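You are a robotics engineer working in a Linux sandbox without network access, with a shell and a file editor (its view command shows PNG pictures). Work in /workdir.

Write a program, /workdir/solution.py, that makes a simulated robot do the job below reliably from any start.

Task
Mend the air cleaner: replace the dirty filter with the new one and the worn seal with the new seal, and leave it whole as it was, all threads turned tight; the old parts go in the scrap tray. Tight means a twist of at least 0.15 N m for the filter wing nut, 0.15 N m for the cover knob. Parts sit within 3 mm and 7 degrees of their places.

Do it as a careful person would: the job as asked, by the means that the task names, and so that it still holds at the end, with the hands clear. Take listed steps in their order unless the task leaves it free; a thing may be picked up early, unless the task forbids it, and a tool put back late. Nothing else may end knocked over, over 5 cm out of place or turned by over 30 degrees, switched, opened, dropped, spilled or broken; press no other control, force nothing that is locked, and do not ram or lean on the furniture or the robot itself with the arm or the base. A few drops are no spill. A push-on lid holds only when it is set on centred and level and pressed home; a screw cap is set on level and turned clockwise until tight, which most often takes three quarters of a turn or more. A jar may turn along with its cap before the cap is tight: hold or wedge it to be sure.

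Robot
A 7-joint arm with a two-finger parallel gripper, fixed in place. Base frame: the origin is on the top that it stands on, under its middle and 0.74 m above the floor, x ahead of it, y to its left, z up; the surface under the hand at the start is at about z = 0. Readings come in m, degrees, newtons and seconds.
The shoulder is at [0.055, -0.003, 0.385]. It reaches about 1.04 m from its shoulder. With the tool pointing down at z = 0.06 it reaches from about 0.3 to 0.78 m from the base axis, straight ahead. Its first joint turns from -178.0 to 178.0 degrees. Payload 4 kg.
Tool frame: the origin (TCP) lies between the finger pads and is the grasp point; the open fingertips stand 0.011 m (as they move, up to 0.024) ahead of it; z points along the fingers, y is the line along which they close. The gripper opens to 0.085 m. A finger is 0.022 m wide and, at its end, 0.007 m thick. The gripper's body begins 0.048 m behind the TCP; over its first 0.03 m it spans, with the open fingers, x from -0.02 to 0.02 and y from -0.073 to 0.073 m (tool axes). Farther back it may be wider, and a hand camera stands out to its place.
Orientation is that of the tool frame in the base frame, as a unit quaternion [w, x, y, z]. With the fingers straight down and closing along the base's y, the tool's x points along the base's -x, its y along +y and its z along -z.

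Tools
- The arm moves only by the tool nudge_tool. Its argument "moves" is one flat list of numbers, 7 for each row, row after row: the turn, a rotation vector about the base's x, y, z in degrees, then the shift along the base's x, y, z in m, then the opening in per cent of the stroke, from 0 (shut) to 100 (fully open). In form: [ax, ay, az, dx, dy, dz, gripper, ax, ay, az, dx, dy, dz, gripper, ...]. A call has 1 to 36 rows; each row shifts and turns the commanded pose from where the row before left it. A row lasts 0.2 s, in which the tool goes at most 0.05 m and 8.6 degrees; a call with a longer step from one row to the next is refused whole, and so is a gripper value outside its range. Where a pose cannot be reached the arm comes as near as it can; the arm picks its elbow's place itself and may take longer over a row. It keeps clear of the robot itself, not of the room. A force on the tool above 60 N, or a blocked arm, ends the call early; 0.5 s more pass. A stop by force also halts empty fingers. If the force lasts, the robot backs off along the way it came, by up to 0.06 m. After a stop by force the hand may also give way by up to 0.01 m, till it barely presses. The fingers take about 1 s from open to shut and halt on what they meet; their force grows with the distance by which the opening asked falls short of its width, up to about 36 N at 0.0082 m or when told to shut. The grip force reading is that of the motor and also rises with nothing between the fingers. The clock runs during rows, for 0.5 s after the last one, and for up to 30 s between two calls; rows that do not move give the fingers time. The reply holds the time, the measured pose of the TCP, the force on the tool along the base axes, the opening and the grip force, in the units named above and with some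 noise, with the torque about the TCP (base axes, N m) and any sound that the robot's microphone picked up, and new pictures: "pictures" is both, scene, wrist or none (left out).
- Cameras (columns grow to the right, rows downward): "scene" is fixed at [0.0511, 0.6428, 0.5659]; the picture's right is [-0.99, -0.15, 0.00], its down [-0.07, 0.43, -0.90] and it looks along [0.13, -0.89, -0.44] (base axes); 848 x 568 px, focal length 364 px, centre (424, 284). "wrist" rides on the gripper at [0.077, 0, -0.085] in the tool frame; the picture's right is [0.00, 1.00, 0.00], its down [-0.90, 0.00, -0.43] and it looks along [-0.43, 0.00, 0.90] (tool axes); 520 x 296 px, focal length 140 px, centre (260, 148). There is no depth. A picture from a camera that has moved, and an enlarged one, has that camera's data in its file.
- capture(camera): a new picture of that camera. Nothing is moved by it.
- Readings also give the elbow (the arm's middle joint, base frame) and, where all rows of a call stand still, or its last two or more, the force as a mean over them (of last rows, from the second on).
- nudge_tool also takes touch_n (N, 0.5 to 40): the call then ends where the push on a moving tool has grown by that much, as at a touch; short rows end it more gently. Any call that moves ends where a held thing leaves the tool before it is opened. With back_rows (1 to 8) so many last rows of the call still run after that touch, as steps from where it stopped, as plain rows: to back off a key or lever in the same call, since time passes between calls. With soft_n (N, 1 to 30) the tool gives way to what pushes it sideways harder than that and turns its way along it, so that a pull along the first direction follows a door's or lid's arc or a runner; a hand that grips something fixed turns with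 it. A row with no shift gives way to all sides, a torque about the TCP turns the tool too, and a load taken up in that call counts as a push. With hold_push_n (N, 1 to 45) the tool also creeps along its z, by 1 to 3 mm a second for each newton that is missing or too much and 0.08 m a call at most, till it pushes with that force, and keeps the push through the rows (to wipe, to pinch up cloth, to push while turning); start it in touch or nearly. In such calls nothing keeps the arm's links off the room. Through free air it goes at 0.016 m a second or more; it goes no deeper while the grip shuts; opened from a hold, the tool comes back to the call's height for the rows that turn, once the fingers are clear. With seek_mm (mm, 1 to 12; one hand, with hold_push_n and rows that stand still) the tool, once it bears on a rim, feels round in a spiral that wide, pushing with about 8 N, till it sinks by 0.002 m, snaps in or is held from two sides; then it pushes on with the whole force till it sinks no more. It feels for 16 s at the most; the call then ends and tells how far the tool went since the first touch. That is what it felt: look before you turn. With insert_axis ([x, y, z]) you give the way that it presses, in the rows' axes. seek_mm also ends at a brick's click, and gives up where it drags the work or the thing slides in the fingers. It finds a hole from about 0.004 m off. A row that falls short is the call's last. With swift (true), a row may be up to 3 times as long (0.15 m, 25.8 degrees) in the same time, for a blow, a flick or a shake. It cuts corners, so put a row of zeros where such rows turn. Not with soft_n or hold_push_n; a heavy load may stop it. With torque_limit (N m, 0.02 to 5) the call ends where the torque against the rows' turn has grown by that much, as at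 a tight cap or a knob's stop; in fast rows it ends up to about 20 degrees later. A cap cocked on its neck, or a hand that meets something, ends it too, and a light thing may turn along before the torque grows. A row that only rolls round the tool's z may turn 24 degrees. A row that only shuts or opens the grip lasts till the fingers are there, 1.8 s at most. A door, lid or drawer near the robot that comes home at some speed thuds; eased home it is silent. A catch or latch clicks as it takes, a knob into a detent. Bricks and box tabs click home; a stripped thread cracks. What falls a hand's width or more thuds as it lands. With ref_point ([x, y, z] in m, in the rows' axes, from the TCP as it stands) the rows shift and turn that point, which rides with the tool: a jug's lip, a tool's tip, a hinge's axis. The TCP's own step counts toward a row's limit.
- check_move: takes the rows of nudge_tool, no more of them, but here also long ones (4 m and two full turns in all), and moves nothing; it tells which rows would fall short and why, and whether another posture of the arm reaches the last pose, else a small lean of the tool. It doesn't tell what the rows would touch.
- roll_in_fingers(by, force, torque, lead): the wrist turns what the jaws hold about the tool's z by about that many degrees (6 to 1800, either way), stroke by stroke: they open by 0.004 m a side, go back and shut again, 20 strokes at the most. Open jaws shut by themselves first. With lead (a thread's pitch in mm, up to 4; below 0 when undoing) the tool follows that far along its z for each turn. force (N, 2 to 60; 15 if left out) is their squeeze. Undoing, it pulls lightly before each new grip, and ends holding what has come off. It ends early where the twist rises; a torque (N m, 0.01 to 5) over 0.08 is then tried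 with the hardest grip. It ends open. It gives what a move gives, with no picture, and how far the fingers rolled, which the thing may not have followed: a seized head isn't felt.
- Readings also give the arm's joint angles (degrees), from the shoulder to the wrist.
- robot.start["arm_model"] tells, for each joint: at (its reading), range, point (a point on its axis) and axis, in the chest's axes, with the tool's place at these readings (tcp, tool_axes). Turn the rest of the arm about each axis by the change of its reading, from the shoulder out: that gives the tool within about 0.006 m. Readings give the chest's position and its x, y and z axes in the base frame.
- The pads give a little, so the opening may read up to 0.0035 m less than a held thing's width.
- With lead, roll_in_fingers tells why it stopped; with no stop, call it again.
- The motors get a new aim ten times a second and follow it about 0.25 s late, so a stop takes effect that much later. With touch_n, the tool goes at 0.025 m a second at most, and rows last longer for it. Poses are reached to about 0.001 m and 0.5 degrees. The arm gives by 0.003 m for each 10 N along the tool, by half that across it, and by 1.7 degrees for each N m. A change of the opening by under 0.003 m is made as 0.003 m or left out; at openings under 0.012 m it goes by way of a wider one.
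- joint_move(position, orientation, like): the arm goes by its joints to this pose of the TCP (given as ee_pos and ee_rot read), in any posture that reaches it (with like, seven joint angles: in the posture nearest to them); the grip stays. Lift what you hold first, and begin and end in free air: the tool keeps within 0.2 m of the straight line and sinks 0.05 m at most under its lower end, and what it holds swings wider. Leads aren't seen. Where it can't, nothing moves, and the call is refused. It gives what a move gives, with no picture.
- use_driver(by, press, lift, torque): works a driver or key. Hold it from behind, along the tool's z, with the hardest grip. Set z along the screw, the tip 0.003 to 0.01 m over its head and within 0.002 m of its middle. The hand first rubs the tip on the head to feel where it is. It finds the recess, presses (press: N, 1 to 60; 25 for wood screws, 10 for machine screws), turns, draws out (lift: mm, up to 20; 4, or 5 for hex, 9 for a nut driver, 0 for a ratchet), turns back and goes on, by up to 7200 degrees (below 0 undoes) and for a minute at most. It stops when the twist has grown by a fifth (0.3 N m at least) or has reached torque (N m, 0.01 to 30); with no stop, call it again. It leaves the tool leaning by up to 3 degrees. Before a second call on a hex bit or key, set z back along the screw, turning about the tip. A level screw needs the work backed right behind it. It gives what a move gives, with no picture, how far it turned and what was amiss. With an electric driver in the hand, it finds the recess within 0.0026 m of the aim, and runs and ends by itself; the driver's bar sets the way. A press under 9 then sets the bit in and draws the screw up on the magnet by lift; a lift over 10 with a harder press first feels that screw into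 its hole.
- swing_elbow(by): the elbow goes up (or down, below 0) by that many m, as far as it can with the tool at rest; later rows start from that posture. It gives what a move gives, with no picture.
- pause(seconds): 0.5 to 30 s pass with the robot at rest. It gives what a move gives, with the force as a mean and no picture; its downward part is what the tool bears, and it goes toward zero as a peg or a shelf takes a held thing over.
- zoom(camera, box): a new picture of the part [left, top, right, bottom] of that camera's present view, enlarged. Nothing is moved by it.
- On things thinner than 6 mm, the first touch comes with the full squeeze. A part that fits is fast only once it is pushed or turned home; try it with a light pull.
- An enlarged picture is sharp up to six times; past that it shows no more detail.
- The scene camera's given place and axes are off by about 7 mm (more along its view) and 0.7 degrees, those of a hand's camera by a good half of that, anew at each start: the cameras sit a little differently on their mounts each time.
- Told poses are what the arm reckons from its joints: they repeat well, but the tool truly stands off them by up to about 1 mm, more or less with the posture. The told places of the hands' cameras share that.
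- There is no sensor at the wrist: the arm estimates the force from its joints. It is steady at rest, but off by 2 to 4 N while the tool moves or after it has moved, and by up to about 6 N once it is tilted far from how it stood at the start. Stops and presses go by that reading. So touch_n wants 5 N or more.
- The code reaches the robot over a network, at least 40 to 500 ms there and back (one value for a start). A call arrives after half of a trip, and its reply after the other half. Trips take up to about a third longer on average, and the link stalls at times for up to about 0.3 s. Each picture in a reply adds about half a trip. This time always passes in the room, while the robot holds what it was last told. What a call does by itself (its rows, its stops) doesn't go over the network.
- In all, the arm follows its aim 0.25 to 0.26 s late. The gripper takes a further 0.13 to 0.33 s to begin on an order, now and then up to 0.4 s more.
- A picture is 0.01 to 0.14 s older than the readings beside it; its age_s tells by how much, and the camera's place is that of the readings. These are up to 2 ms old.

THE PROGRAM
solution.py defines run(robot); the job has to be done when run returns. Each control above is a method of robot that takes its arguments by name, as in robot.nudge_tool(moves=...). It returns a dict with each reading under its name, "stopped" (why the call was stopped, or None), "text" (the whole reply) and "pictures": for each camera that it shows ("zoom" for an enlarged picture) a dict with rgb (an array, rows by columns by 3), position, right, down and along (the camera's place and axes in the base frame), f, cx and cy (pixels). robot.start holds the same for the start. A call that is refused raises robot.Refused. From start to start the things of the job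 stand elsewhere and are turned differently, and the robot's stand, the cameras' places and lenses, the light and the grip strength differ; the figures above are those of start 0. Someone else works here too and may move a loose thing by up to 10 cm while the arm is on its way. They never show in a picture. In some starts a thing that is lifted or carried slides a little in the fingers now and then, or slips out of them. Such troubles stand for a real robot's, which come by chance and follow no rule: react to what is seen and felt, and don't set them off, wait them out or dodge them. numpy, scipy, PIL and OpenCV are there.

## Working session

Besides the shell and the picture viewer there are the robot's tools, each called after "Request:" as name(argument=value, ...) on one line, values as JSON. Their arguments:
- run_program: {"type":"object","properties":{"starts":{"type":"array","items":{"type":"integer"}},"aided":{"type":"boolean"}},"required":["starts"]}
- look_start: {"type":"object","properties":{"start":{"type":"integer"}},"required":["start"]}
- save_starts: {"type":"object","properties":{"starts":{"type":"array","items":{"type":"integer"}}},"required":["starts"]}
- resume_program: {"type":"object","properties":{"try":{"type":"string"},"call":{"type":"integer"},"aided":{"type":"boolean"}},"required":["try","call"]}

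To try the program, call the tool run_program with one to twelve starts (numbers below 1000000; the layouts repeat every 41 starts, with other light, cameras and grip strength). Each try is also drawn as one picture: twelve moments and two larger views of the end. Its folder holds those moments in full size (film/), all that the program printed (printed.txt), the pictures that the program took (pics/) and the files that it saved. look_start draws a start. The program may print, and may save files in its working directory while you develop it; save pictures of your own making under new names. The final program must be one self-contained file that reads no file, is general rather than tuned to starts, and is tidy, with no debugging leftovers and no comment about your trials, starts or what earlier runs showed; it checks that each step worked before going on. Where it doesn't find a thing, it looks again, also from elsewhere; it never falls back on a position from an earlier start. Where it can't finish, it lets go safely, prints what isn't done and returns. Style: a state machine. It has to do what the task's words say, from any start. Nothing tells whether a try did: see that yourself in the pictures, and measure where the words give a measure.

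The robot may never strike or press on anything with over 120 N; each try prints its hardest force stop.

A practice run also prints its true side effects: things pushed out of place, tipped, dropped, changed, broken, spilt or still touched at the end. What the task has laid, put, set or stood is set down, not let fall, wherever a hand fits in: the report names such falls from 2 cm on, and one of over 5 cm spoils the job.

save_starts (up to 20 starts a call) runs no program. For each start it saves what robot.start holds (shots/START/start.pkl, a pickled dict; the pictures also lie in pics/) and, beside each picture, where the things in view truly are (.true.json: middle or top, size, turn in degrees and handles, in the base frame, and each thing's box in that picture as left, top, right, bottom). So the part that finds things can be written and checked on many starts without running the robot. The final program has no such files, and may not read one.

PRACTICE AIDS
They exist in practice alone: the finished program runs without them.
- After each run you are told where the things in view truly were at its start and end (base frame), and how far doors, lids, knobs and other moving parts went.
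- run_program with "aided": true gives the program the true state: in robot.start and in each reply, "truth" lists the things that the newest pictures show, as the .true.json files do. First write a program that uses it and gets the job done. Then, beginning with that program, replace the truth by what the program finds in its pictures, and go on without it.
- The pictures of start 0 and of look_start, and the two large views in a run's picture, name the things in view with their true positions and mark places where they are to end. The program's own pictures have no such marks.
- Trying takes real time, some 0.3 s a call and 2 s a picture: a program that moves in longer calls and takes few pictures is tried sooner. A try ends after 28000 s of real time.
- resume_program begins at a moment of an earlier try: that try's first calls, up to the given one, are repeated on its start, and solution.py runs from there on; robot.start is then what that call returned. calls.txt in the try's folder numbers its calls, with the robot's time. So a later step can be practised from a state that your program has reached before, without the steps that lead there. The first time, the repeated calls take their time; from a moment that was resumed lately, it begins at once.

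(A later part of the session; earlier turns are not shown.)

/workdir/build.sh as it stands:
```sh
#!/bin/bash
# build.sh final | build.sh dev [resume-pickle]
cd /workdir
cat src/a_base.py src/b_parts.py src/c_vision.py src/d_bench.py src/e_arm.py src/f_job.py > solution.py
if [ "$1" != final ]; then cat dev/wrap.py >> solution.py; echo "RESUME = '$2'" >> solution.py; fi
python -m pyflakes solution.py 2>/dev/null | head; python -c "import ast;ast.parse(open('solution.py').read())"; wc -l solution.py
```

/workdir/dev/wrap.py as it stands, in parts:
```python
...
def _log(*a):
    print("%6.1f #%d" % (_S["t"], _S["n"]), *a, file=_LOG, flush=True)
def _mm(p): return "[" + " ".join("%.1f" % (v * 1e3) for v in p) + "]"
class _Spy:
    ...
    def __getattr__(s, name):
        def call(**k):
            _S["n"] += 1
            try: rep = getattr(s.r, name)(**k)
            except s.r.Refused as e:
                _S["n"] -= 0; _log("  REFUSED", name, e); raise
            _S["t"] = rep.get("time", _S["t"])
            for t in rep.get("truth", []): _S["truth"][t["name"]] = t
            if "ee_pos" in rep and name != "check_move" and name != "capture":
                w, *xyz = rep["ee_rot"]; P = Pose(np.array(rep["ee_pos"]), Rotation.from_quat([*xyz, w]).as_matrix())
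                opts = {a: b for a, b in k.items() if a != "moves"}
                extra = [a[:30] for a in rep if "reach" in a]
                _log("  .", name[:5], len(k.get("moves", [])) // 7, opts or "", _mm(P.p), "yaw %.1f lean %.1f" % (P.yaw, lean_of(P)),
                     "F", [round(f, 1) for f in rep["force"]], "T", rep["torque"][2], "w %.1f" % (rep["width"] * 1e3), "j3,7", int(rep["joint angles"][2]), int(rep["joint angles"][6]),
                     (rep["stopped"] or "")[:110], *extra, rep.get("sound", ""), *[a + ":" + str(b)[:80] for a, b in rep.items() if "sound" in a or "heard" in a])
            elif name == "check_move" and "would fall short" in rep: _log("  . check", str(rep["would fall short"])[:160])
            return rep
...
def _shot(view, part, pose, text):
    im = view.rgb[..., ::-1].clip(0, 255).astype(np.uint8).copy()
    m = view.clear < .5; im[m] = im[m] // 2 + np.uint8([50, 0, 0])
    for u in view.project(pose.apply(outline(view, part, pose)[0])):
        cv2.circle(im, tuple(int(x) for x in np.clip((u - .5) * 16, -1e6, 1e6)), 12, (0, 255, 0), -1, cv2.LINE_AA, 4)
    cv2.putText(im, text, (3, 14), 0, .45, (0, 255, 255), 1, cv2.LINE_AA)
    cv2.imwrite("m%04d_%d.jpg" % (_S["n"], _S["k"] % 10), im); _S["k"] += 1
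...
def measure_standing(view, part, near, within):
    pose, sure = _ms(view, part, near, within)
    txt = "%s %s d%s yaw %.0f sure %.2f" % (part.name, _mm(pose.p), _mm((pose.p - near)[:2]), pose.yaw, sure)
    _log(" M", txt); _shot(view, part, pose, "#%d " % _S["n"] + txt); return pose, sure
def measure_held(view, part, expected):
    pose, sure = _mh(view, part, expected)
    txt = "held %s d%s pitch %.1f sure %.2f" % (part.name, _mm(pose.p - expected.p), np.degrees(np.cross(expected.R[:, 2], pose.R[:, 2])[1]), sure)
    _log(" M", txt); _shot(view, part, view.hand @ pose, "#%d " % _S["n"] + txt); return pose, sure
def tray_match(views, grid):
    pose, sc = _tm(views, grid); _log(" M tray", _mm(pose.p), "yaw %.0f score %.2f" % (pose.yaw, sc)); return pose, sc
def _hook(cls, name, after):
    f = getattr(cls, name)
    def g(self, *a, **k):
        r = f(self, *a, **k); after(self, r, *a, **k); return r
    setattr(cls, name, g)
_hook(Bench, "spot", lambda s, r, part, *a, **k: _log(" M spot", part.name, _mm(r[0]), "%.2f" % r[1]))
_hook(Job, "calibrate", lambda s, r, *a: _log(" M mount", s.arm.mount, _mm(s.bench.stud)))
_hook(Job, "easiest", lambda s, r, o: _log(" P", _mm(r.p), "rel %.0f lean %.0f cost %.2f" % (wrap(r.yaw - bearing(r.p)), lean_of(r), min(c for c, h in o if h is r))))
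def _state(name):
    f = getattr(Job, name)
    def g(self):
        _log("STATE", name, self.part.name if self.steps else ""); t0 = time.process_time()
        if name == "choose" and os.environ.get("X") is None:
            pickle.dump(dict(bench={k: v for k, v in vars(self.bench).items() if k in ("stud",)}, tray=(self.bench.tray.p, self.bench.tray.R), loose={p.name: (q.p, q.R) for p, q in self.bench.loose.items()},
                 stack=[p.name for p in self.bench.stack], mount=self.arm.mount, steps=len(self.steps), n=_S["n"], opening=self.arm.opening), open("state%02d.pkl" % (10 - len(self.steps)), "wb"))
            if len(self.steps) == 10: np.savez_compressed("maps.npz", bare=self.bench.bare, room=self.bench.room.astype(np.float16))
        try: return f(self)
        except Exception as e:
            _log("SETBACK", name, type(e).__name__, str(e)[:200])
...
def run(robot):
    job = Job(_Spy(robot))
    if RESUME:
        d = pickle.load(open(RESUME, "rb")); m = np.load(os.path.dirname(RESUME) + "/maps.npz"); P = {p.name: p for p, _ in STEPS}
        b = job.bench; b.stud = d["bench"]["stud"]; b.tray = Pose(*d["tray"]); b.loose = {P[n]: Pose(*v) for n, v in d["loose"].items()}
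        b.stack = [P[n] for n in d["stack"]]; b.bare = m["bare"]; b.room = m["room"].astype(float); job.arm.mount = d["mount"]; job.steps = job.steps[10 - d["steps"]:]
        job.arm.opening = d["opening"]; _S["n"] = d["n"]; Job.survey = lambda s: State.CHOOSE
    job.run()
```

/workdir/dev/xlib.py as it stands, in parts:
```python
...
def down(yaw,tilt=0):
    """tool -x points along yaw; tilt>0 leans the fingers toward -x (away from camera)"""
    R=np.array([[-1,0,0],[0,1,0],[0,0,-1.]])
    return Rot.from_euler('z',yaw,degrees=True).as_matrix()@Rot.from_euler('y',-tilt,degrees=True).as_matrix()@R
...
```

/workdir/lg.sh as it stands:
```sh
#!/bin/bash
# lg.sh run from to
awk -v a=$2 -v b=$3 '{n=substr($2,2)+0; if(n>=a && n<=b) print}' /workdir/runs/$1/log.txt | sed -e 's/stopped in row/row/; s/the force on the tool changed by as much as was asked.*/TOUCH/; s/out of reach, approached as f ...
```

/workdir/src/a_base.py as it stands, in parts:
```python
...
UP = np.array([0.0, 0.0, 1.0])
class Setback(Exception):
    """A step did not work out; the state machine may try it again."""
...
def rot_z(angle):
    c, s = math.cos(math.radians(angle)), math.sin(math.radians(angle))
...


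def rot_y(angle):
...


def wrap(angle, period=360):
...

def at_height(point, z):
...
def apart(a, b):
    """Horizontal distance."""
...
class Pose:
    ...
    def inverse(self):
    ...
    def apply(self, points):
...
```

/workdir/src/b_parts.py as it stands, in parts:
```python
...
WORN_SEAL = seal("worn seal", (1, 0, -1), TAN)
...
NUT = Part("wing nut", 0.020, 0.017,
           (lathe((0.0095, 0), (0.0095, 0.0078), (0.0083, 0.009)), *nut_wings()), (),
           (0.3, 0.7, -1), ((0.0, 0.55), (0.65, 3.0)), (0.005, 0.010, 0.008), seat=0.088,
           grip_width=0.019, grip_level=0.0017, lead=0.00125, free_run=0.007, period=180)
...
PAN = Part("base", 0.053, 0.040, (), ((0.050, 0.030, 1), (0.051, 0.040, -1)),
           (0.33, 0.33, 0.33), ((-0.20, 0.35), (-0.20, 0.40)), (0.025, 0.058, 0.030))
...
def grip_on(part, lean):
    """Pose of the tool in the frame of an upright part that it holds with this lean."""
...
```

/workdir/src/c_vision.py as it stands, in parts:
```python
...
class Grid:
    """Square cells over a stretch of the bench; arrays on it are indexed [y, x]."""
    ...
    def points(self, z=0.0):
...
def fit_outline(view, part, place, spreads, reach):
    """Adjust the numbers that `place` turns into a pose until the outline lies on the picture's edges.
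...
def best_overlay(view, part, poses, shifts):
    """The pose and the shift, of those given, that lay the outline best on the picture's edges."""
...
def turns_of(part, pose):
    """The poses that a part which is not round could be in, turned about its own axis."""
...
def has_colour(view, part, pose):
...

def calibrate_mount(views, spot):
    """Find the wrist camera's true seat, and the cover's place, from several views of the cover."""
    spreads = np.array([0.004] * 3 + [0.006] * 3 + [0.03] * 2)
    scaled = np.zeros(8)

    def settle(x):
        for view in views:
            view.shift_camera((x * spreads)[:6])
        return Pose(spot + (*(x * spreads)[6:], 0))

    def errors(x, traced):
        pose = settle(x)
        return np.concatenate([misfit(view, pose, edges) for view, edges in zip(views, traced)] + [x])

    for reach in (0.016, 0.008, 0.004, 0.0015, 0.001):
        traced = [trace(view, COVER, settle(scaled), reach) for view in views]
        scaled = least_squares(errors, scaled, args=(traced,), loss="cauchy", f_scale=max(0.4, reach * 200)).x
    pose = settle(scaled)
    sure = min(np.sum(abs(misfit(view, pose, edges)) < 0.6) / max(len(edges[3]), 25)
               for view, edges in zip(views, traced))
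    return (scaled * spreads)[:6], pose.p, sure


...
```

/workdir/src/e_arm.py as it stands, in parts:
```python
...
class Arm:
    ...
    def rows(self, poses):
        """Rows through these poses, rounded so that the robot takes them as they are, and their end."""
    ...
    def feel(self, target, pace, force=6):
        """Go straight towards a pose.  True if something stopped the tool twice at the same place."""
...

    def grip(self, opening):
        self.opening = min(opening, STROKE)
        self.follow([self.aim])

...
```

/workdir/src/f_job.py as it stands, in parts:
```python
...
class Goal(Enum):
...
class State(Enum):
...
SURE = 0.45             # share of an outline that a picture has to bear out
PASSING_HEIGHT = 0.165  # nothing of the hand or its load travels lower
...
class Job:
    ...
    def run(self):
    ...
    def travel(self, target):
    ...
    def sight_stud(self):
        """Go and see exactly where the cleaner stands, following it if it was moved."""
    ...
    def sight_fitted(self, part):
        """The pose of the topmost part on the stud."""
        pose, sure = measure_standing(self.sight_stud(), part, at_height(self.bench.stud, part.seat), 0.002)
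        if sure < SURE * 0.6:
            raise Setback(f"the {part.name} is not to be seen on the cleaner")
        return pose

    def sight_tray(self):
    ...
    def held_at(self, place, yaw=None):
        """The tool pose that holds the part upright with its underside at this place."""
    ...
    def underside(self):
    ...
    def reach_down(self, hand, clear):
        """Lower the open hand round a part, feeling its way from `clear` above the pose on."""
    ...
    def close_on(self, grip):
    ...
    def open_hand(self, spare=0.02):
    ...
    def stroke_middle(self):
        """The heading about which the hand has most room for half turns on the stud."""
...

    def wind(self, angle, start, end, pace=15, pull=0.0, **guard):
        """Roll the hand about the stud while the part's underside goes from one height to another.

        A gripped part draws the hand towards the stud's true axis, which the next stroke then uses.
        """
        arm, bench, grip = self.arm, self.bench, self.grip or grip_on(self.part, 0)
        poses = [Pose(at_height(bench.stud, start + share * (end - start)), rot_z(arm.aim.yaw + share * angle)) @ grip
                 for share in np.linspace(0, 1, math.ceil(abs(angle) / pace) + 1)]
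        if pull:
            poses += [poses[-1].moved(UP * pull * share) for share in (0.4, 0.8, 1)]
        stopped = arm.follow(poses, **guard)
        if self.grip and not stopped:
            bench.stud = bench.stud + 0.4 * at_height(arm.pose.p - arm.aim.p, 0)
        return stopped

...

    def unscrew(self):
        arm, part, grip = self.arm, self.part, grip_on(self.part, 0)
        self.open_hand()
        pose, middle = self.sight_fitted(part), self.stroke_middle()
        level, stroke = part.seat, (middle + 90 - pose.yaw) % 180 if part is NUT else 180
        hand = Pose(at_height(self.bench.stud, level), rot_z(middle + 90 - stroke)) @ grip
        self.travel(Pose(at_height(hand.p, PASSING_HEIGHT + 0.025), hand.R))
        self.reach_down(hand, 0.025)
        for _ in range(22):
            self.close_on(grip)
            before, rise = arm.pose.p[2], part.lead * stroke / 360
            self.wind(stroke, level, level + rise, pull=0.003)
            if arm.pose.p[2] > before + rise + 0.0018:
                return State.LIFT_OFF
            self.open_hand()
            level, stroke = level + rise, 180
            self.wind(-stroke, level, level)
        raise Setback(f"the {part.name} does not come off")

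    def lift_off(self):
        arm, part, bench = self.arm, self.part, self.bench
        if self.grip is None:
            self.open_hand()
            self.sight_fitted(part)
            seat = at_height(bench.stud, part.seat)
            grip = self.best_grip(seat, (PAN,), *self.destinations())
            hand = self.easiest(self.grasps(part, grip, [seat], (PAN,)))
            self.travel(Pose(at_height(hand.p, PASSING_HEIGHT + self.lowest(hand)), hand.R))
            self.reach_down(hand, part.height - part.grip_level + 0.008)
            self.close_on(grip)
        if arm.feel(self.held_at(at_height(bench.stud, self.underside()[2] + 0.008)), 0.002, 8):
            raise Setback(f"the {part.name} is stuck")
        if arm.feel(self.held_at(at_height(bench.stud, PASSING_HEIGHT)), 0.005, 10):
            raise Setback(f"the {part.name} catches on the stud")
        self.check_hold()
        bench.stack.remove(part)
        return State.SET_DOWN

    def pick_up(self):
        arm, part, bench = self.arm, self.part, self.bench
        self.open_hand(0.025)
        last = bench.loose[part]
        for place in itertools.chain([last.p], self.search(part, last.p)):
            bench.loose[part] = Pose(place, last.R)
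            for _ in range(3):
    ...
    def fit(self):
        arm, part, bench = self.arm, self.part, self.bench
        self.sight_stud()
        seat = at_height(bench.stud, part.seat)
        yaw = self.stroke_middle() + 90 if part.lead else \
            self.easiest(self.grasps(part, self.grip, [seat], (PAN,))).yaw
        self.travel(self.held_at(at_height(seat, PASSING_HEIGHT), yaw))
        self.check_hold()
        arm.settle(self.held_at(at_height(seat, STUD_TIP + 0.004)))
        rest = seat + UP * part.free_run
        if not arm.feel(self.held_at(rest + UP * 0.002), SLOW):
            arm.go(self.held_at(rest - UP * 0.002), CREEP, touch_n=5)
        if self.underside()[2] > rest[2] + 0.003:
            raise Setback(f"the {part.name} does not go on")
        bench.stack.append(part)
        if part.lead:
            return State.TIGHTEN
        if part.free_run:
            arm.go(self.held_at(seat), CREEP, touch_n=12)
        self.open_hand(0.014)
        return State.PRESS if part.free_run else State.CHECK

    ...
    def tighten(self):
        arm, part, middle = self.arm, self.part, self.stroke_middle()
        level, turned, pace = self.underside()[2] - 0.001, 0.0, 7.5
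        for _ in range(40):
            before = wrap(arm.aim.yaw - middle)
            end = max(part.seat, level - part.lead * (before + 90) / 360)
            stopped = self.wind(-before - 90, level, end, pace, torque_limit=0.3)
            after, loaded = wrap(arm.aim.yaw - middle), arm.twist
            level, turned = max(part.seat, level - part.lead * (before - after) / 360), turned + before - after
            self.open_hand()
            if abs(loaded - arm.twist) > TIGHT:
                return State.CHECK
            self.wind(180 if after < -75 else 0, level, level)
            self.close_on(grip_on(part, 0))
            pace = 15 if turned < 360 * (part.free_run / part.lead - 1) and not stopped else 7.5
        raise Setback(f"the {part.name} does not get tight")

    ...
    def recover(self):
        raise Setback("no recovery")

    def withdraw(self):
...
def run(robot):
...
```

```bash
cd /workdir; ./lg.sh 024_start2 176 214; echo; ./lg.sh 024_start5 192 202; echo; ./lg.sh 024_start15 245 260; python tile.py view/a.jpg 3 560 $(ls runs/024_start2/m0*.jpg | tail -4) $(ls runs/024_start15/m0*.jpg | tail -5)
```

```text
 356.3 #176 . nudge 13 [502.2 -225.4 119.2] yaw -117.3 lean 0.2 F [-1.0, -0.4, 2.9] T -0.2 w 49.0 j3,7 23 -68 
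 357.6 #177 . nudge 1 [501.9 -225.4 119.0] yaw -117.2 lean 0.2 F [-0.8, 0.2, 2.6] T -0.22 w 17.3 j3,7 23 -67 
 361.4 #178 . nudge 16 [501.7 -225.4 119.6] yaw 63.0 lean -0.1 F [2.6, -1.1, -6.6] T 0.02 w 17.3 j3,7 -24 66 
 363.2 #179 . nudge 1 [501.8 -225.5 119.6] yaw 63.0 lean -0.1 F [0.5, 0.3, 1.0] T -0.01 w 49.0 j3,7 -24 66 
 366.4 #180 . nudge 13 [501.8 -224.7 119.2] yaw -117.6 lean -0.2 F [-0.2, 0.7, 0.8] T 0.06 w 49.0 j3,7 23 -67 
 368.0 #181 . nudge 1 [502.1 -224.8 119.0] yaw -117.2 lean -0.1 F [2.3, -0.3, 2.1] T 0.02 w 17.3 j3,7 23 -67 
 371.8 #182 . nudge 16 [501.5 -226.1 119.7] yaw 63.1 lean -0.3 F [1.1, -1.9, -5.6] T -0.16 w 17.3 j3,7 -24 66 
 373.8 #183 . nudge 1 [501.5 -226.1 119.6] yaw 63.2 lean -0.3 F [-0.2, 0.7, 1.4] T -0.14 w 49.0 j3,7 -24 66 
 377.1 #184 . nudge 13 [501.8 -225.0 119.7] yaw -117.1 lean 0.2 F [-0.3, -0.4, 2.6] T -0.2 w 49.0 j3,7 23 -68 
 378.7 #185 . nudge 1 [501.5 -225.8 120.3] yaw -117.3 lean 0.1 F [-0.1, 0.6, 1.8] T -0.2 w 17.3 j3,7 23 -68 
 382.5 #186 . nudge 16 [501.9 -224.8 120.9] yaw 63.3 lean -0.1 F [3.1, -0.8, -3.0] T -0.13 w 17.3 j3,7 -24 67 
 384.4 #187 . nudge 1 [501.9 -224.9 120.9] yaw 63.5 lean -0.1 F [0.8, -1.8, 1.8] T -0.15 w 49.0 j3,7 -24 67 
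 387.6 #188 . nudge 13 [502.0 -224.7 120.7] yaw -117.2 lean -0.1 F [-0.2, 0.5, 2.6] T -0.17 w 49.0 j3,7 23 -67 
 389.1 #189 . nudge 1 [501.8 -224.9 120.4] yaw -117.4 lean 0.1 F [-0.2, -0.6, 2.3] T -0.19 w 17.6 j3,7 23 -68 
 392.9 #190 . nudge 16 [501.5 -225.8 121.2] yaw 63.0 lean -0.1 F [-0.8, -3.3, -5.1] T -0.07 w 17.3 j3,7 -24 67 
 395.1 #191 . nudge 1 [501.5 -225.8 121.1] yaw 63.2 lean -0.1 F [-0.7, -0.5, 1.0] T -0.06 w 49.0 j3,7 -24 67 
 398.3 #192 . nudge 13 [501.9 -224.6 121.3] yaw -117.2 lean -0.2 F [1.2, -1.2, 3.5] T -0.03 w 49.0 j3,7 23 -67 
 399.9 #193 . nudge 1 [501.6 -225.1 121.2] yaw -117.2 lean -0.2 F [0.5, 0.1, 2.6] T -0.03 w 17.3 j3,7 23 -67 
 403.7 #194 . nudge 16 [501.9 -225.5 125.1] yaw 62.7 lean 0.0 F [0.7, 1.5, 2.4] T -0.32 w 17.3 j3,7 -24 66 
 403.7 #194 STATE lift_off wing nut
 405.7 #195 . nudge 7 {'tn': 8} [501.9 -225.0 132.8] yaw 62.7 lean 0.0 F [0.1, -0.5, 1.8] T -0.38 w 17.3 j3,7 -24 67 
 409.0 #196 . nudge 14 {'tn': 10} [502.1 -225.6 191.3] yaw 62.7 lean 0.0 F [0.8, 0.8, 1.3] T -0.22 w 17.3 j3,7 -27 70 
 409.0 #197 M held wing nut d[-1.6 -0.3 1.6] pitch -1.0 sure 0.77
 409.0 #197 STATE set_down wing nut
 409.0 #198 P [413.9 59.0 193.0] rel 0 lean 0 cost 0.00
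 411.0 #199 . nudge 5 [501.8 -225.0 233.4] yaw 62.7 lean 0.0 F [-0.5, -0.8, 0.9] T -0.16 w 17.3 j3,7 -29 71 
 415.6 #200 . nudge 20 [413.9 59.0 233.1] yaw 9.5 lean 0.0 F [0.8, 0.3, 1.2] T -0.16 w 17.3 j3,7 -17 -9 
 417.2 #201 . nudge 5 [413.6 59.3 192.6] yaw 9.6 lean 0.0 F [-0.8, 0.9, 1.7] T -0.08 w 17.3 j3,7 -15 -11 
 417.2 #203 P [480.9 70.7 27.6] rel 45 lean 1 cost 0.33
 420.1 #204 . nudge 10 [481.0 70.5 192.3] yaw 54.3 lean 1.1 F [-0.8, -1.0, 1.5] T -0.2 w 17.3 j3,7 -28 23 
 422.4 #205 . nudge 9 [481.2 70.7 67.3] yaw 54.2 lean 1.1 F [0.2, 1.7, 3.7] T -0.05 w 17.3 j3,7 -17 16 
 422.4 #206 M held wing nut d[-0.4 -0.1 0.4] pitch -0.6 sure 0.76
 423.8 #207 . nudge 3 [480.5 71.0 57.8] yaw 54.3 lean 1.5 F [1.9, 0.2, 2.9] T -0.05 w 17.3 j3,7 -16 16 
 426.1 #208 . nudge 9 {'tn': 6} [480.8 71.1 32.4] yaw 54.2 lean 1.6 F [-0.5, 0.4, 3.4] T -0.06 w 17.3 j3,7 -13 14 
 428.3 #209 . nudge 8 {'tn': 5} [481.3 70.9 26.7] yaw 54.2 lean 1.6 F [0.8, 1.3, 0.7] T -0.14 w 17.3 j3,7 -13 14 
 429.7 #210 . nudge 1 [481.3 70.9 26.6] yaw 54.2 lean 1.6 F [0.8, 1.3, 0.5] T -0.14 w 42.8 j3,7 -13 14 
 431.5 #211 . nudge 6 [480.7 71.0 92.1] yaw 54.2 lean 1.6 F [2.7, 0.3, 1.9] T -0.14 w 42.8 j3,7 -19 17 
 431.5 #211 STATE check wing nut
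 431.5 #212 M wing nut [482.0 70.3 0.0] d[2.0 0.3] yaw 32 sure 0.00
 431.5 #212 SETBACK check Setback the wing nut is not where it was set down
 431.5 #212 STATE recover wing nut
 431.5 #212 SETBACK recover Setback no recovery
 431.5 #212 STATE recover wing nut
 431.5 #212 SETBACK recover Setback no recovery
 431.5 #212 STATE recover wing nut
 431.5 #212 SETBACK recover Setback no recovery
 431.5 #212 STATE recover wing nut
 431.5 #212 SETBACK recover Setback no recovery
 431.5 #212 STATE recover wing nut
 431.5 #212 SETBACK recover Setback no recovery
 431.5 #212 STATE withdraw wing nut
 433.7 #213 . nudge 1 [480.6 71.1 91.7] yaw 54.2 lean 1.6 F [2.7, 0.3, 2.0] T -0.14 w 85.0 j3,7 -19 17 
 436.9 #214 . nudge 13 [481.3 71.2 311.7] yaw 54.2 lean 1.6 F [-0.3, 0.2, 2.5] T -0.12 w 85.0 j3,7 -35 30 

 440.1 #192 . nudge 13 [544.6 -289.4 120.6] yaw -120.8 lean 0.1 F [0.1, -2.4, -0.4] T 0.1 w 49.8 j3,7 30 -67 
 441.9 #193 . nudge 1 [544.4 -288.4 121.3] yaw -120.7 lean 0.1 F [-1.9, -1.1, 0.5] T 0.14 w 17.1 j3,7 30 -67 
 446.1 #194 . nudge 16 [544.7 -288.7 122.4] yaw 59.3 lean 0.0 F [0.8, -0.9, -4.4] T 0.0 w 17.1 j3,7 -27 69 
 448.1 #195 . nudge 1 [544.7 -288.8 122.4] yaw 59.3 lean 0.0 F [-0.3, -1.0, 0.5] T 0.0 w 49.8 j3,7 -27 69 
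 451.7 #196 . nudge 13 [544.4 -289.9 121.6] yaw -120.8 lean 0.1 F [-0.1, -1.9, -0.6] T 0.03 w 49.8 j3,7 29 -67 
 453.5 #197 . nudge 1 [544.4 -288.6 121.8] yaw -120.8 lean 0.1 F [-2.0, -0.5, -0.4] T 0.0 w 17.1 j3,7 29 -67 
 457.7 #198 . nudge 16 [544.3 -288.7 125.1] yaw 59.3 lean 0.2 F [-0.6, -2.6, -0.6] T 0.09 w 17.1 j3,7 -31 67 
 457.7 #198 STATE lift_off wing nut
 459.9 #199 . nudge 7 {'tn': 8} [544.1 -289.0 133.1] yaw 59.3 lean 0.2 F [-1.2, -2.2, -1.2] T 0.15 w 17.1 j3,7 -31 67 
 463.3 #200 . nudge 14 {'tn': 10} [544.7 -289.3 191.7] yaw 59.3 lean 0.2 F [-1.0, 0.0, -0.4] T 0.1 w 0.0 j3,7 -33 70 row 14: the held thing left the tool; the commanded pose is now the measu
 463.3 #200 SETBACK lift_off Setback row 14: the held thing left the tool; the commanded pose is now the measured one
 463.3 #200 STATE recover wing nut
 463.3 #200 SETBACK recover Setback no recovery
 463.3 #200 STATE recover wing nut
 463.3 #200 SETBACK recover Setback no recovery
 463.3 #200 STATE recover wing nut
 463.3 #200 SETBACK recover Setback no recovery
 463.3 #200 STATE recover wing nut
 463.3 #200 SETBACK recover Setback no recovery
 463.3 #200 STATE recover wing nut
 463.3 #200 SETBACK recover Setback no recovery
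 463.3 #200 STATE withdraw wing nut
 465.7 #201 . nudge 1 [544.9 -289.3 191.7] yaw 59.3 lean 0.2 F [-0.9, 0.0, -0.4] T 0.09 w 85.1 j3,7 -33 70 
 468.1 #202 . nudge 8 [544.7 -289.6 312.0] yaw 59.3 lean 0.2 F [-1.4, -1.5, -1.2] T 0.04 w 85.1 j3,7 -35 74 

 501.4 #245 . nudge 3 [402.2 170.8 183.0] yaw 26.4 lean -0.4 F [-1.1, -0.8, 0.6] T 0.05 w 66.2 j3,7 -9 -8 
 502.6 #246 . nudge 3 [402.9 171.0 183.2] yaw 26.3 lean 0.1 F [-1.1, 0.3, 1.4] T 0.06 w 66.2 j3,7 -9 -8 
 502.6 #247 M base [462.9 200.6 0.0] d[0.2 -0.0] yaw 0 sure 0.94
 502.6 #247 M worn seal [462.9 200.6 30.0] d[-0.1 -0.0] yaw 4 sure 0.95
 502.6 #248 P [459.5 197.6 56.4] rel 15 lean 30 cost 0.04
 505.7 #249 . nudge 3 [402.8 171.0 186.2] yaw 26.3 lean 0.0 F [-1.9, 1.0, 0.5] T -0.04 w 66.2 j3,7 -9 -7 
 507.7 #250 . nudge 7 [458.9 198.0 186.2] yaw 41.4 lean 30.0 F [-1.2, -2.1, 0.4] T 0.13 w 66.2 j3,7 -17 6 
 508.9 #251 . nudge 3 [459.1 198.0 186.1] yaw 41.4 lean 30.0 F [-1.2, -2.1, 0.4] T 0.14 w 66.2 j3,7 -17 6 
 510.2 #252 . nudge 3 [459.4 198.0 185.9] yaw 41.5 lean 29.8 F [-1.2, -1.8, 0.8] T 0.08 w 66.2 j3,7 -16 6 
 512.4 #253 . nudge 8 [459.8 198.2 71.6] yaw 41.5 lean 29.8 F [-1.0, -1.4, 1.0] T 0.03 w 66.2 j3,7 -6 12 
 513.6 #254 . nudge 3 [459.4 197.2 72.7] yaw 41.5 lean 29.8 F [-2.8, -0.3, 0.8] T -0.06 w 66.2 j3,7 -6 12 
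 515.4 #255 . nudge 6 {'tn': 6} [460.0 196.8 56.0] yaw 41.5 lean 29.8 F [-2.0, 0.0, 0.9] T 0.02 w 66.2 j3,7 -5 12 
 517.1 #256 . nudge 1 [458.6 197.6 56.4] yaw 41.6 lean 29.9 F [-4.5, 0.7, 0.4] T 0.09 w 44.8 j3,7 -6 12 
 518.6 #257 . nudge 7 {'tn': 8} [458.6 197.5 56.4] yaw 41.6 lean 29.9 F [-3.0, -0.7, -0.2] T 0.09 w 44.8 j3,7 -6 12 row 4: TOUCH
 520.2 #258 . nudge 7 {'tn': 8} [458.7 197.4 56.8] yaw 41.5 lean 30.0 F [-4.0, -1.2, 0.9] T 0.12 w 44.8 j3,7 -6 12 row 5: TOUCH
 520.2 #258 SETBACK lift_off Setback the worn seal is stuck
 520.2 #258 STATE recover worn seal
 520.2 #258 SETBACK recover Setback no recovery
 520.2 #258 STATE recover worn seal
 520.2 #258 SETBACK recover Setback no recovery
 520.2 #258 STATE recover worn seal
 520.2 #258 SETBACK recover Setback no recovery
 520.2 #258 STATE recover worn seal
 520.2 #258 SETBACK recover Setback no recovery
 520.2 #258 STATE recover worn seal
 520.2 #258 SETBACK recover Setback no recovery
 520.2 #258 STATE withdraw worn seal
 521.9 #259 . nudge 1 [459.4 197.2 56.8] yaw 41.5 lean 30.2 F [-0.9, 0.8, -0.8] T -0.09 w 84.7 j3,7 -6 12 
 525.6 #260 . nudge 15 [459.3 197.1 315.2] yaw 41.5 lean 30.2 F [-2.2, -1.2, -0.6] T -0.12 w 84.7 j3,7 -52 9 
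```

View /workdir/view/a.jpg

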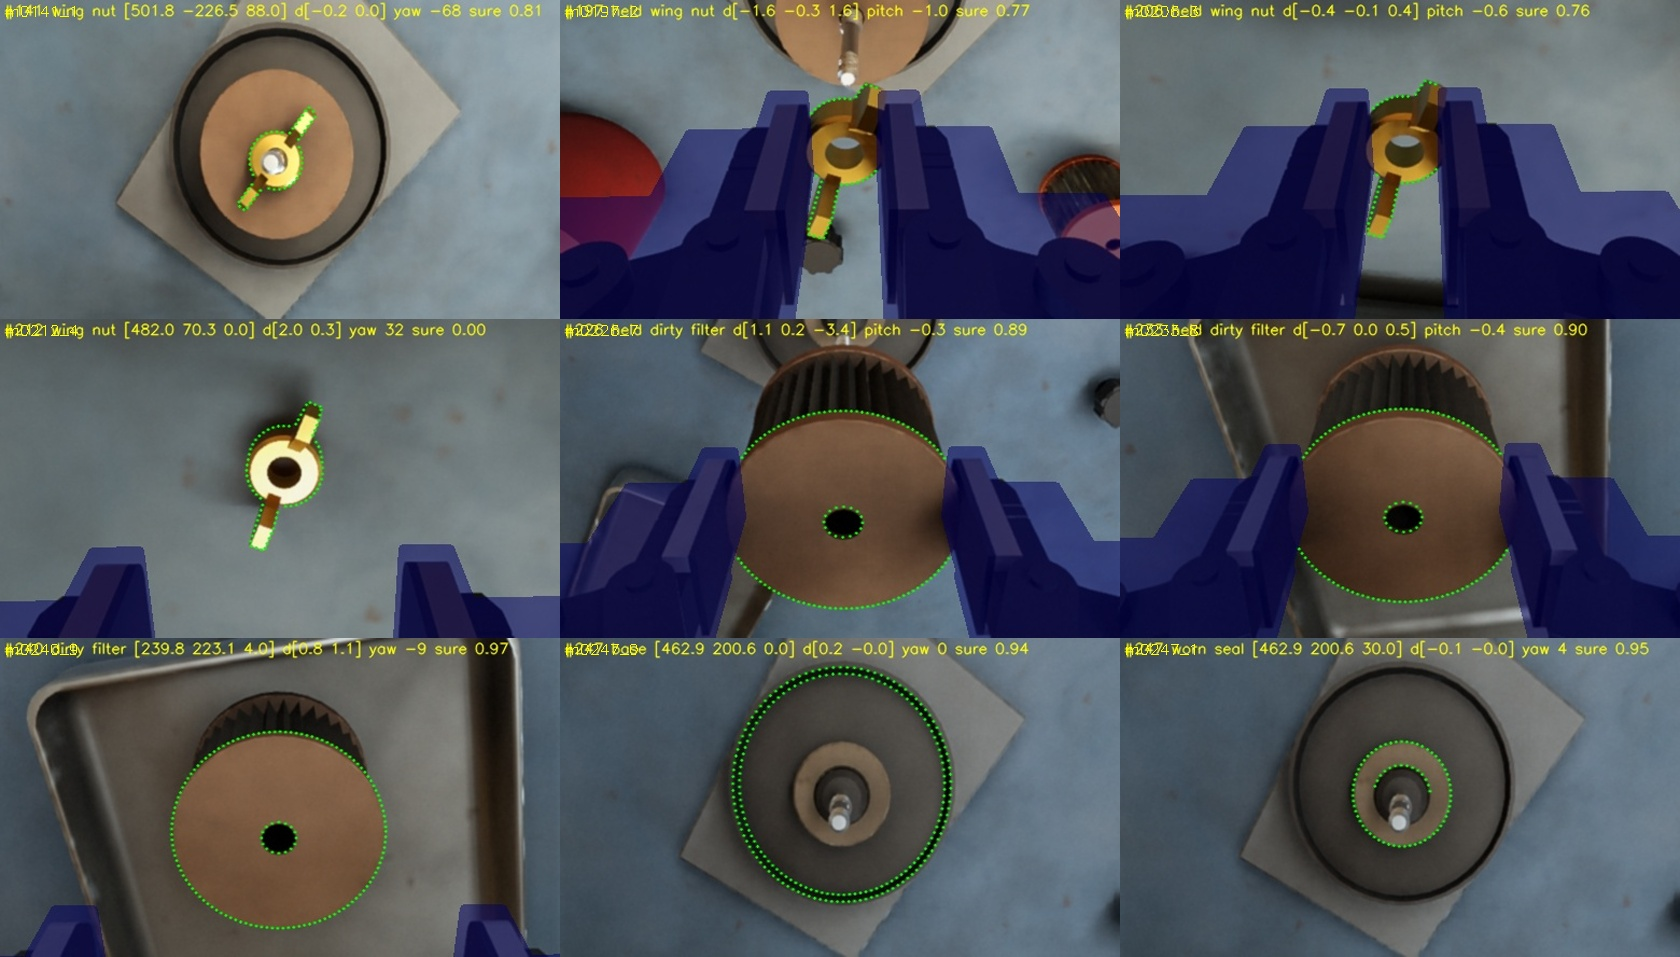

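```bash
cd /workdir && python - <<'E'
b=open('src/b_parts.py').read()
b=b.replace("((0.0, 0.55), (0.65, 3.0))","((-0.05, 0.55), (0.2, 3.0))")
open('src/b_parts.py','w').write(b)

c=open('src/c_vision.py').read()
i=c.index("def measure_held("); j=c.index("def calibrate_mount(")
c=c[:i]+'''def measure_held(view, part, expected):
    """Pose in the tool frame of the part between the pads, and how sure that is (0 to 1).

    One picture tells depth poorly, so that is left alone unless the part has plainly slid.
    """
    hand = view.hand
    pivot = expected.apply(UP * (part.grip_level + part.height) / 2)
    results = []
    for span, spreads in ((0.001, (0.003, 0.0005, 1e-6, 1e-3, 8)), (0.014, (0.003, 0.0005, 0.003, 3, 8))):
        slides = Grid((0, 0), span, 0.001).points().reshape(-1, 3)[:, (0, 2, 1)] * (1, 1, span > 0.001)
        guess, shift = best_overlay(view, part, turns_of(part, hand @ expected), slides @ hand.R.T)

        def in_hand(x):
            swing = Pose(pivot + shift @ hand.R + x[:3], rot_y(x[3])) @ Pose(-pivot)
            return swing @ hand.inverse() @ guess @ Pose(np.zeros(3), rot_z(x[4]))

        numbers, sure = fit_outline(view, part, lambda x: hand @ in_hand(x), spreads, 0.0025)
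        results.append((in_hand(numbers), sure * has_colour(view, part, hand @ in_hand(numbers))))
        if results[-1][1] > 0.6 and np.linalg.norm(results[-1][0].p - expected.p) < 0.0018:
            return results[-1]
    return max(results, key=lambda result: result[1])


'''+c[j:]
open('src/c_vision.py','w').write(c)

f=open('src/f_job.py').read()
f=f.replace("self.underside()[2] + 0.008)), 0.002, 8):","self.underside()[2] + 0.012)), 0.002, 40 if part is WORN_SEAL else 8):")
f=f.replace('''        if self.underside()[2] > rest[2] + 0.003:
            raise''','''        if self.underside()[2] > rest[2] + 0.003 and self.setbacks:
            arm.seek()
            arm.feel(self.held_at(at_height(self.underside(), rest[2] - 0.002)), 0.002)
        if self.underside()[2] > rest[2] + 0.003:
            raise''')
f=f.replace('''        raise Setback("no recovery")
''','''        arm, part, bench = self.arm, self.part, self.bench
        if bench.tray is None:
            return State.SURVEY
        carried = self.grip is not None
        holding = carried and abs(arm.width - part.grip_width) < 0.009 and arm.reading["finger_force"] > 3
        if holding and part not in bench.stack:
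            bench.loose.pop(part, None)
            self.rise()
            return State.FIT if self.goal is Goal.STUD else State.SET_DOWN
        self.open_hand()
        self.rise()
        if carried and not holding:
            below = at_height(arm.pose.p, 0)
            if part in bench.stack:
                bench.stack.remove(part)
            bench.loose[part] = Pose(below)
            if apart(below, bench.stud) < 0.03:
                view = self.sight_stud()
                for level in (part.seat, part.seat + part.free_run):
                    if measure_standing(view, part, at_height(bench.stud, level), 0.002)[1] > SURE:
                        bench.stack.append(bench.loose.pop(part) and part)
                        break
        return State.CHOOSE
''')
f=f.replace('''        arm, part, middle = self.arm, self.part, self.stroke_middle()
        level, turned''','''        arm, part, middle = self.arm, self.part, self.stroke_middle()
        if self.grip is None:
            self.take_thread(middle, part.seat + part.free_run / 2)
        level, turned''')
i=f.index("    def unscrew("); j=f.index("    def lift_off(")
f=f[:i]+'''    def unscrew(self):
        arm, part, middle = self.arm, self.part, self.stroke_middle()
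        self.take_thread(middle, part.seat)
        level, stroke = part.seat, 90 - wrap(arm.aim.yaw - middle)
        for _ in range(22):
            before, rise = arm.pose.p[2], part.lead * stroke / 360
            self.wind(stroke, level, level + rise, pull=0.003)
            if arm.pose.p[2] > before + rise + 0.0018:
                return State.LIFT_OFF
            self.open_hand()
            level, stroke = level + rise, 180
            self.wind(-stroke, level, level)
            self.close_on(grip_on(part, 0))
        raise Setback(f"the {part.name} does not come off")

'''+f[j:]
f=f.replace('''    def wind(self,''','''    def take_thread(self, middle, level):
        """Grip the nut or the knob on the stud, at a heading within the strokes' range."""
        part, grip = self.part, grip_on(self.part, 0)
        self.open_hand()
        pose = self.sight_fitted(part)
        yaw = middle + (wrap(pose.yaw - middle, 180) if part is NUT else 90 if self.goal is Goal.STUD else -90)
        hand = Pose(at_height(self.bench.stud, level), rot_z(yaw)) @ grip
        self.travel(Pose(at_height(hand.p, PASSING_HEIGHT + 0.025), hand.R))
        self.reach_down(hand, 0.025)
        self.close_on(grip)

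    def wind(self,''')
f=f.replace('''        pose, sure = measure_standing(self.sight_stud(), part, at_height(self.bench.stud, part.seat), 0.002)
        if sure < SURE * 0.6:
            raise Setback(f"the {part.name} is not to be seen on the cleaner")
        return pose
''','''        view = self.sight_stud()
        for level in (part.seat, part.seat + part.free_run):
            pose, sure = measure_standing(view, part, at_height(self.bench.stud, level), 0.002)
            if sure > SURE:
                return pose
        raise Setback(f"the {part.name} is not to be seen on the cleaner")
''')
open('src/f_job.py','w').write(f)

e=open('src/e_arm.py').read()
e=e.replace('''    def grip(self, opening):''','''    def seek(self):
        """Feel round for a hole, pressing down."""
        self.reading = self.robot.nudge_tool(moves=self.rows([self.aim] * 3)[0], hold_push_n=8, seek_mm=3,
                                             insert_axis=[0, 0, -1])
        self.aim = self.pose

    def grip(self, opening):''')
open('src/e_arm.py','w').write(e)

w=open('dev/wrap.py').read()
w=w.replace('''    _log(" M", txt); _shot(view, part, view.hand @ pose,''','''    t = _S["truth"].get(_NAMES[part.name])
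    if t and "centre" in t: txt += " TRUE %s tilt %s" % (_mm(view.hand.inverse().apply(np.array(t["centre"])) - expected.apply(UP * part.height / 2)), t.get("tilt"))
    _log(" M", txt); _shot(view, part, view.hand @ pose,''')
w=w.replace('''def _mm(p)''','''_NAMES = {"knob": "cover knob", "cover": "air cleaner cover", "wing nut": "filter wing nut", "dirty filter": "dirty filter", "worn seal": "worn seal", "new seal": "new seal", "new filter": "new filter", "base": "air cleaner base"}
def _mm(p)''')
w=w.replace('''    _log(" M", txt); _shot(view, part, pose, "#''','''    t = _S["truth"].get(_NAMES[part.name])
    if t and "centre" in t: txt += " TRUE %s tilt %s" % (_mm(np.array(t["centre"]) - pose.p - UP * (part.height if part is not PAN else .137) / 2), t.get("tilt"))
    _log(" M", txt); _shot(view, part, pose, "#''')
w=w.replace('''"w %.1f" % (rep["width"] * 1e3),''','''"w %.1f ff %.0f" % (rep["width"] * 1e3, rep["finger_force"]),''')
w=w.replace('''            elif name == "check_move"''','''                if "seek_mm" in k or "left the tool" in (rep["stopped"] or ""): _log("   text", rep["text"][:900].replace("\\n", " | "))
            elif name == "check_move"''')
w=w.replace('''    job.run()''','''    import io, contextlib
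    buf = io.StringIO()
    with contextlib.redirect_stdout(buf): job.run()
    lines = buf.getvalue().splitlines(); sb = [l for l in lines if l.startswith("SETBACK")]
    print("\\n".join(sb[:3] + ([] if len(sb) <= 3 else ["... %d setbacks" % len(sb)]) + [l for l in lines if l.startswith("Not done")][:1] + lines[-1:]))''')
open('dev/wrap.py','w').write(w)
E
./build.sh dev
```

```text
1567 solution.py
```

Request:
run_program(starts=[2,5,15,7,11,20], aided=true)

```text
start 2: the program ran to its end; ended at 613 s after 382 calls; force stops 0; side effects: none; picture: runs/025_start2/film.png
truly, at the start (base frame, m): air cleaner base middle [0.502, -0.225, 0.069], turned -67.0 degrees; new seal middle [0.677, -0.317, 0.005], turned -108.0 degrees; new filter middle [0.561, -0.43, 0.024], turned -93.0 degrees; air cleaner cover middle [0.502, -0.225, 0.079], turned -67.0 degrees; cover knob middle [0.502, -0.225, 0.139], turned -67.0 degrees; scrap tray top [0.361, -0.05, 0.004], turned -45.0 degrees
truly, at the end (base frame, m): air cleaner base middle [0.501, -0.226, 0.069], turned -68.0 degrees; new seal middle [0.677, -0.317, 0.005], turned -108.0 degrees; new filter middle [0.561, -0.43, 0.024], turned -93.0 degrees; air cleaner cover middle [0.481, 0.12, 0.049], turned -24.0 degrees; filter wing nut middle [0.411, -0.401, 0.009], turned -71.0 degrees; cover knob middle [0.331, -0.311, 0.012], turned -3.0 degrees; dirty filter middle [0.394, -0.081, 0.028], turned -55.0 degrees; worn seal middle [0.502, -0.226, 0.044], turned -69.0 degrees; scrap tray top [0.361, -0.05, 0.004], turned -45.0 degrees; air cleaner leaflet middle [0.773, -0.054, 0.133], turned -33.0 degrees; scrap tray middle [0.361, -0.05, 0.015], turned -45.0 degrees
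SETBACK t493 #253 lift_off stopped in row 9: the held thing left the tool; the commanded pose is now the measured one
SETBACK t581 #327 pick_up no pose of the hand reaches the place
SETBACK t589 #341 pick_up no pose of the hand reaches the place
... 6 setbacks
Not done: the worn seal is not put in the scrap tray.
Stopped by: no pose of the hand reaches the place

start 5: the program ran to its end; ended at 1110 s after 567 calls; force stops 0; side effects: none; picture: runs/025_start5/film.png
truly, at the start (base frame, m): air cleaner base middle [0.544, -0.29, 0.069], turned -39.0 degrees; new seal middle [0.444, -0.429, 0.005], turned -160.0 degrees; new filter middle [0.585, -0.565, 0.024], turned 162.0 degrees; air cleaner cover middle [0.544, -0.29, 0.079], turned -39.0 degrees; cover knob middle [0.544, -0.29, 0.139], turned -39.0 degrees; scrap tray top [0.361, -0.12, 0.004], turned -45.0 degrees; air cleaner leaflet middle [0.718, -0.111, 0.133], turned -65.0 degrees; scrap tray middle [0.361, -0.12, 0.015], turned -45.0 degrees
truly, at the end (base frame, m): air cleaner base middle [0.544, -0.29, 0.069], turned -39.0 degrees; new seal middle [0.444, -0.429, 0.005], turned -160.0 degrees; new filter middle [0.585, -0.565, 0.024], turned 162.0 degrees; air cleaner cover middle [0.199, -0.301, 0.049], turned -73.0 degrees; filter wing nut middle [0.328, -0.45, 0.009], turned -67.0 degrees; cover knob middle [0.359, -0.342, 0.012], turned 28.0 degrees; dirty filter middle [0.403, -0.122, 0.028], turned -17.0 degrees; worn seal middle [0.326, -0.082, 0.009], turned 124.0 degrees; scrap tray top [0.361, -0.12, 0.004], turned -45.0 degrees
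SETBACK t593 #272 check the worn seal is not where it was set down
SETBACK t698 #333 pick_up the worn seal is not to be found
SETBACK t801 #394 pick_up the worn seal is not to be found
... 6 setbacks
Not done: the worn seal is not put in the scrap tray.
Stopped by: the worn seal is not to be found

start 15: the program ran to its end; ended at 987 s after 555 calls; force stops 0; side effects: none; picture: runs/025_start15/film.png
truly, at the start (base frame, m): air cleaner base middle [0.461, 0.2, 0.069], turned -7.0 degrees; new seal middle [0.737, 0.039, 0.005], turned 6.0 degrees; new filter middle [0.705, 0.166, 0.024], turned -125.0 degrees; air cleaner cover middle [0.461, 0.2, 0.079], turned -7.0 degrees; cover knob middle [0.461, 0.2, 0.139], turned -7.0 degrees; scrap tray top [0.19, 0.22, 0.004], turned 0.0 degrees; air cleaner leaflet middle [0.382, 0.487, 0.133], turned -18.0 degrees; scrap tray middle [0.19, 0.22, 0.015], turned 0.0 degrees
truly, at the end (base frame, m): air cleaner base middle [0.461, 0.2, 0.069], turned -7.0 degrees; new seal middle [0.737, 0.039, 0.005], turned 6.0 degrees; new filter middle [0.705, 0.166, 0.024], turned -125.0 degrees; air cleaner cover middle [0.021, 0.459, 0.049], turned 61.0 degrees; filter wing nut middle [0.601, 0.06, 0.009], turned -16.0 degrees; cover knob middle [0.481, 0.011, 0.012], turned 59.0 degrees; dirty filter middle [0.237, 0.222, 0.028], turned -43.0 degrees; worn seal middle [0.168, 0.222, 0.009], turned 151.0 degrees; scrap tray top [0.19, 0.22, 0.004], turned 0.0 degrees
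SETBACK t558 #275 check the worn seal is not where it was set down
SETBACK t649 #335 pick_up the worn seal is not to be found
SETBACK t726 #384 pick_up the worn seal is not to be found
... 6 setbacks
Not done: the worn seal is not put in the scrap tray.
Stopped by: the worn seal is not to be found

start 7: the program ran to its end; ended at 615 s after 355 calls; force stops 0; side effects: none; picture: runs/025_start7/film.png
truly, at the start (base frame, m): air cleaner base middle [0.382, -0.326, 0.069], turned 30.0 degrees; new seal middle [0.744, -0.432, 0.005], turned -164.0 degrees; new filter middle [0.664, -0.375, 0.024], turned -146.0 degrees; air cleaner cover middle [0.382, -0.326, 0.079], turned 30.0 degrees; cover knob middle [0.382, -0.326, 0.139], turned 30.0 degrees; scrap tray top [0.396, -0.085, 0.004], turned -45.0 degrees; scrap tray middle [0.396, -0.085, 0.015], turned -45.0 degrees
truly, at the end (base frame, m): air cleaner base middle [0.382, -0.326, 0.069], turned 31.0 degrees; new seal middle [0.744, -0.432, 0.005], turned -164.0 degrees; new filter middle [0.664, -0.375, 0.024], turned -146.0 degrees; air cleaner cover middle [0.59, -0.17, 0.049], turned -32.0 degrees; filter wing nut middle [0.412, -0.5, 0.009], turned 178.0 degrees; cover knob middle [0.572, -0.291, 0.012], turned 138.0 degrees; dirty filter middle [0.44, -0.128, 0.039], turned 40.0 degrees; worn seal middle [0.382, -0.326, 0.035], turned 31.0 degrees; scrap tray top [0.396, -0.085, 0.004], turned -45.0 degrees; air cleaner leaflet middle [0.76, 0.048, 0.133], turned -64.0 degrees
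SETBACK t506 #249 set_down something is in the way of the dirty filter
SETBACK t544 #267 check the dirty filter is not where it was set down
SETBACK t590 #315 pick_up no pose of the hand reaches the place
... 6 setbacks
Not done: the dirty filter is not put in the scrap tray.
Stopped by: no pose of the hand reaches the place

start 11: the program ran to its end; ended at 1046 s after 445 calls; force stops 0; side effects: none; picture: runs/025_start11/film.png
truly, at the start (base frame, m): air cleaner base middle [0.595, -0.208, 0.069], turned -41.0 degrees; new seal middle [0.799, -0.355, 0.005], turned -29.0 degrees; new filter middle [0.483, -0.373, 0.024], turned 40.0 degrees; air cleaner cover middle [0.595, -0.208, 0.079], turned -41.0 degrees; cover knob middle [0.595, -0.208, 0.139], turned -41.0 degrees; scrap tray top [0.396, -0.085, 0.004], turned -45.0 degrees
truly, at the end (base frame, m): air cleaner base middle [0.596, -0.207, 0.069], turned -41.0 degrees; new filter middle [0.597, -0.208, 0.064], turned 59.0 degrees; air cleaner cover middle [0.461, 0.131, 0.049], turned -5.0 degrees; filter wing nut middle [0.476, -0.184, 0.009], turned 104.0 degrees; cover knob middle [0.392, -0.291, 0.012], turned 30.0 degrees; dirty filter middle [0.367, -0.054, 0.028], turned -27.0 degrees; worn seal middle [0.435, -0.121, 0.009], turned -83.0 degrees; scrap tray top [0.396, -0.085, 0.004], turned -45.0 degrees; air cleaner leaflet middle [0.764, -0.056, 0.133], turned -57.0 degrees; scrap tray middle [0.396, -0.085, 0.015], turned -45.0 degrees
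SETBACK t660 #276 pick_up out of reach, approached as far as the arm can
SETBACK t753 #318 press the new seal does not go home
SETBACK t790 #331 press the new seal does not go home
... 12 setbacks
Not done: the wing nut is not fitted.
Stopped by: out of reach, approached as far as the arm can

start 20: the program ran to its end; ended at 1165 s after 594 calls; force stops 0; side effects: none; picture: runs/025_start20/film.png
truly, at the start (base frame, m): air cleaner base middle [0.402, -0.295, 0.069], turned -92.0 degrees; new seal middle [0.774, -0.412, 0.005], turned 120.0 degrees; new filter middle [0.87, -0.32, 0.024], turned -113.0 degrees; air cleaner cover middle [0.402, -0.295, 0.079], turned -92.0 degrees; cover knob middle [0.402, -0.295, 0.139], turned -92.0 degrees; scrap tray top [0.325, -0.014, 0.004], turned -45.0 degrees
truly, at the end (base frame, m): air cleaner base middle [0.401, -0.295, 0.069], turned -128.0 degrees; new filter middle [0.401, -0.296, 0.064], turned -138.0 degrees; air cleaner cover middle [0.61, -0.181, 0.049], turned -69.0 degrees; filter wing nut middle [0.401, -0.295, 0.096], turned -37.0 degrees; cover knob middle [0.481, -0.12, 0.012], turned 26.0 degrees; dirty filter middle [0.358, -0.045, 0.028], turned -60.0 degrees; worn seal middle [0.312, -0.001, 0.009], turned -94.0 degrees; scrap tray top [0.325, -0.014, 0.004], turned -45.0 degrees; scrap tray middle [0.325, -0.014, 0.015], turned -45.0 degrees
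SETBACK t638 #308 press the new seal does not go home
SETBACK t674 #322 press the new seal does not go home
SETBACK t712 #337 press the new seal does not go home
... 9 setbacks
Not done: the wing nut is not fitted.
Stopped by: the wing nut is not to be seen on the cleaner
```

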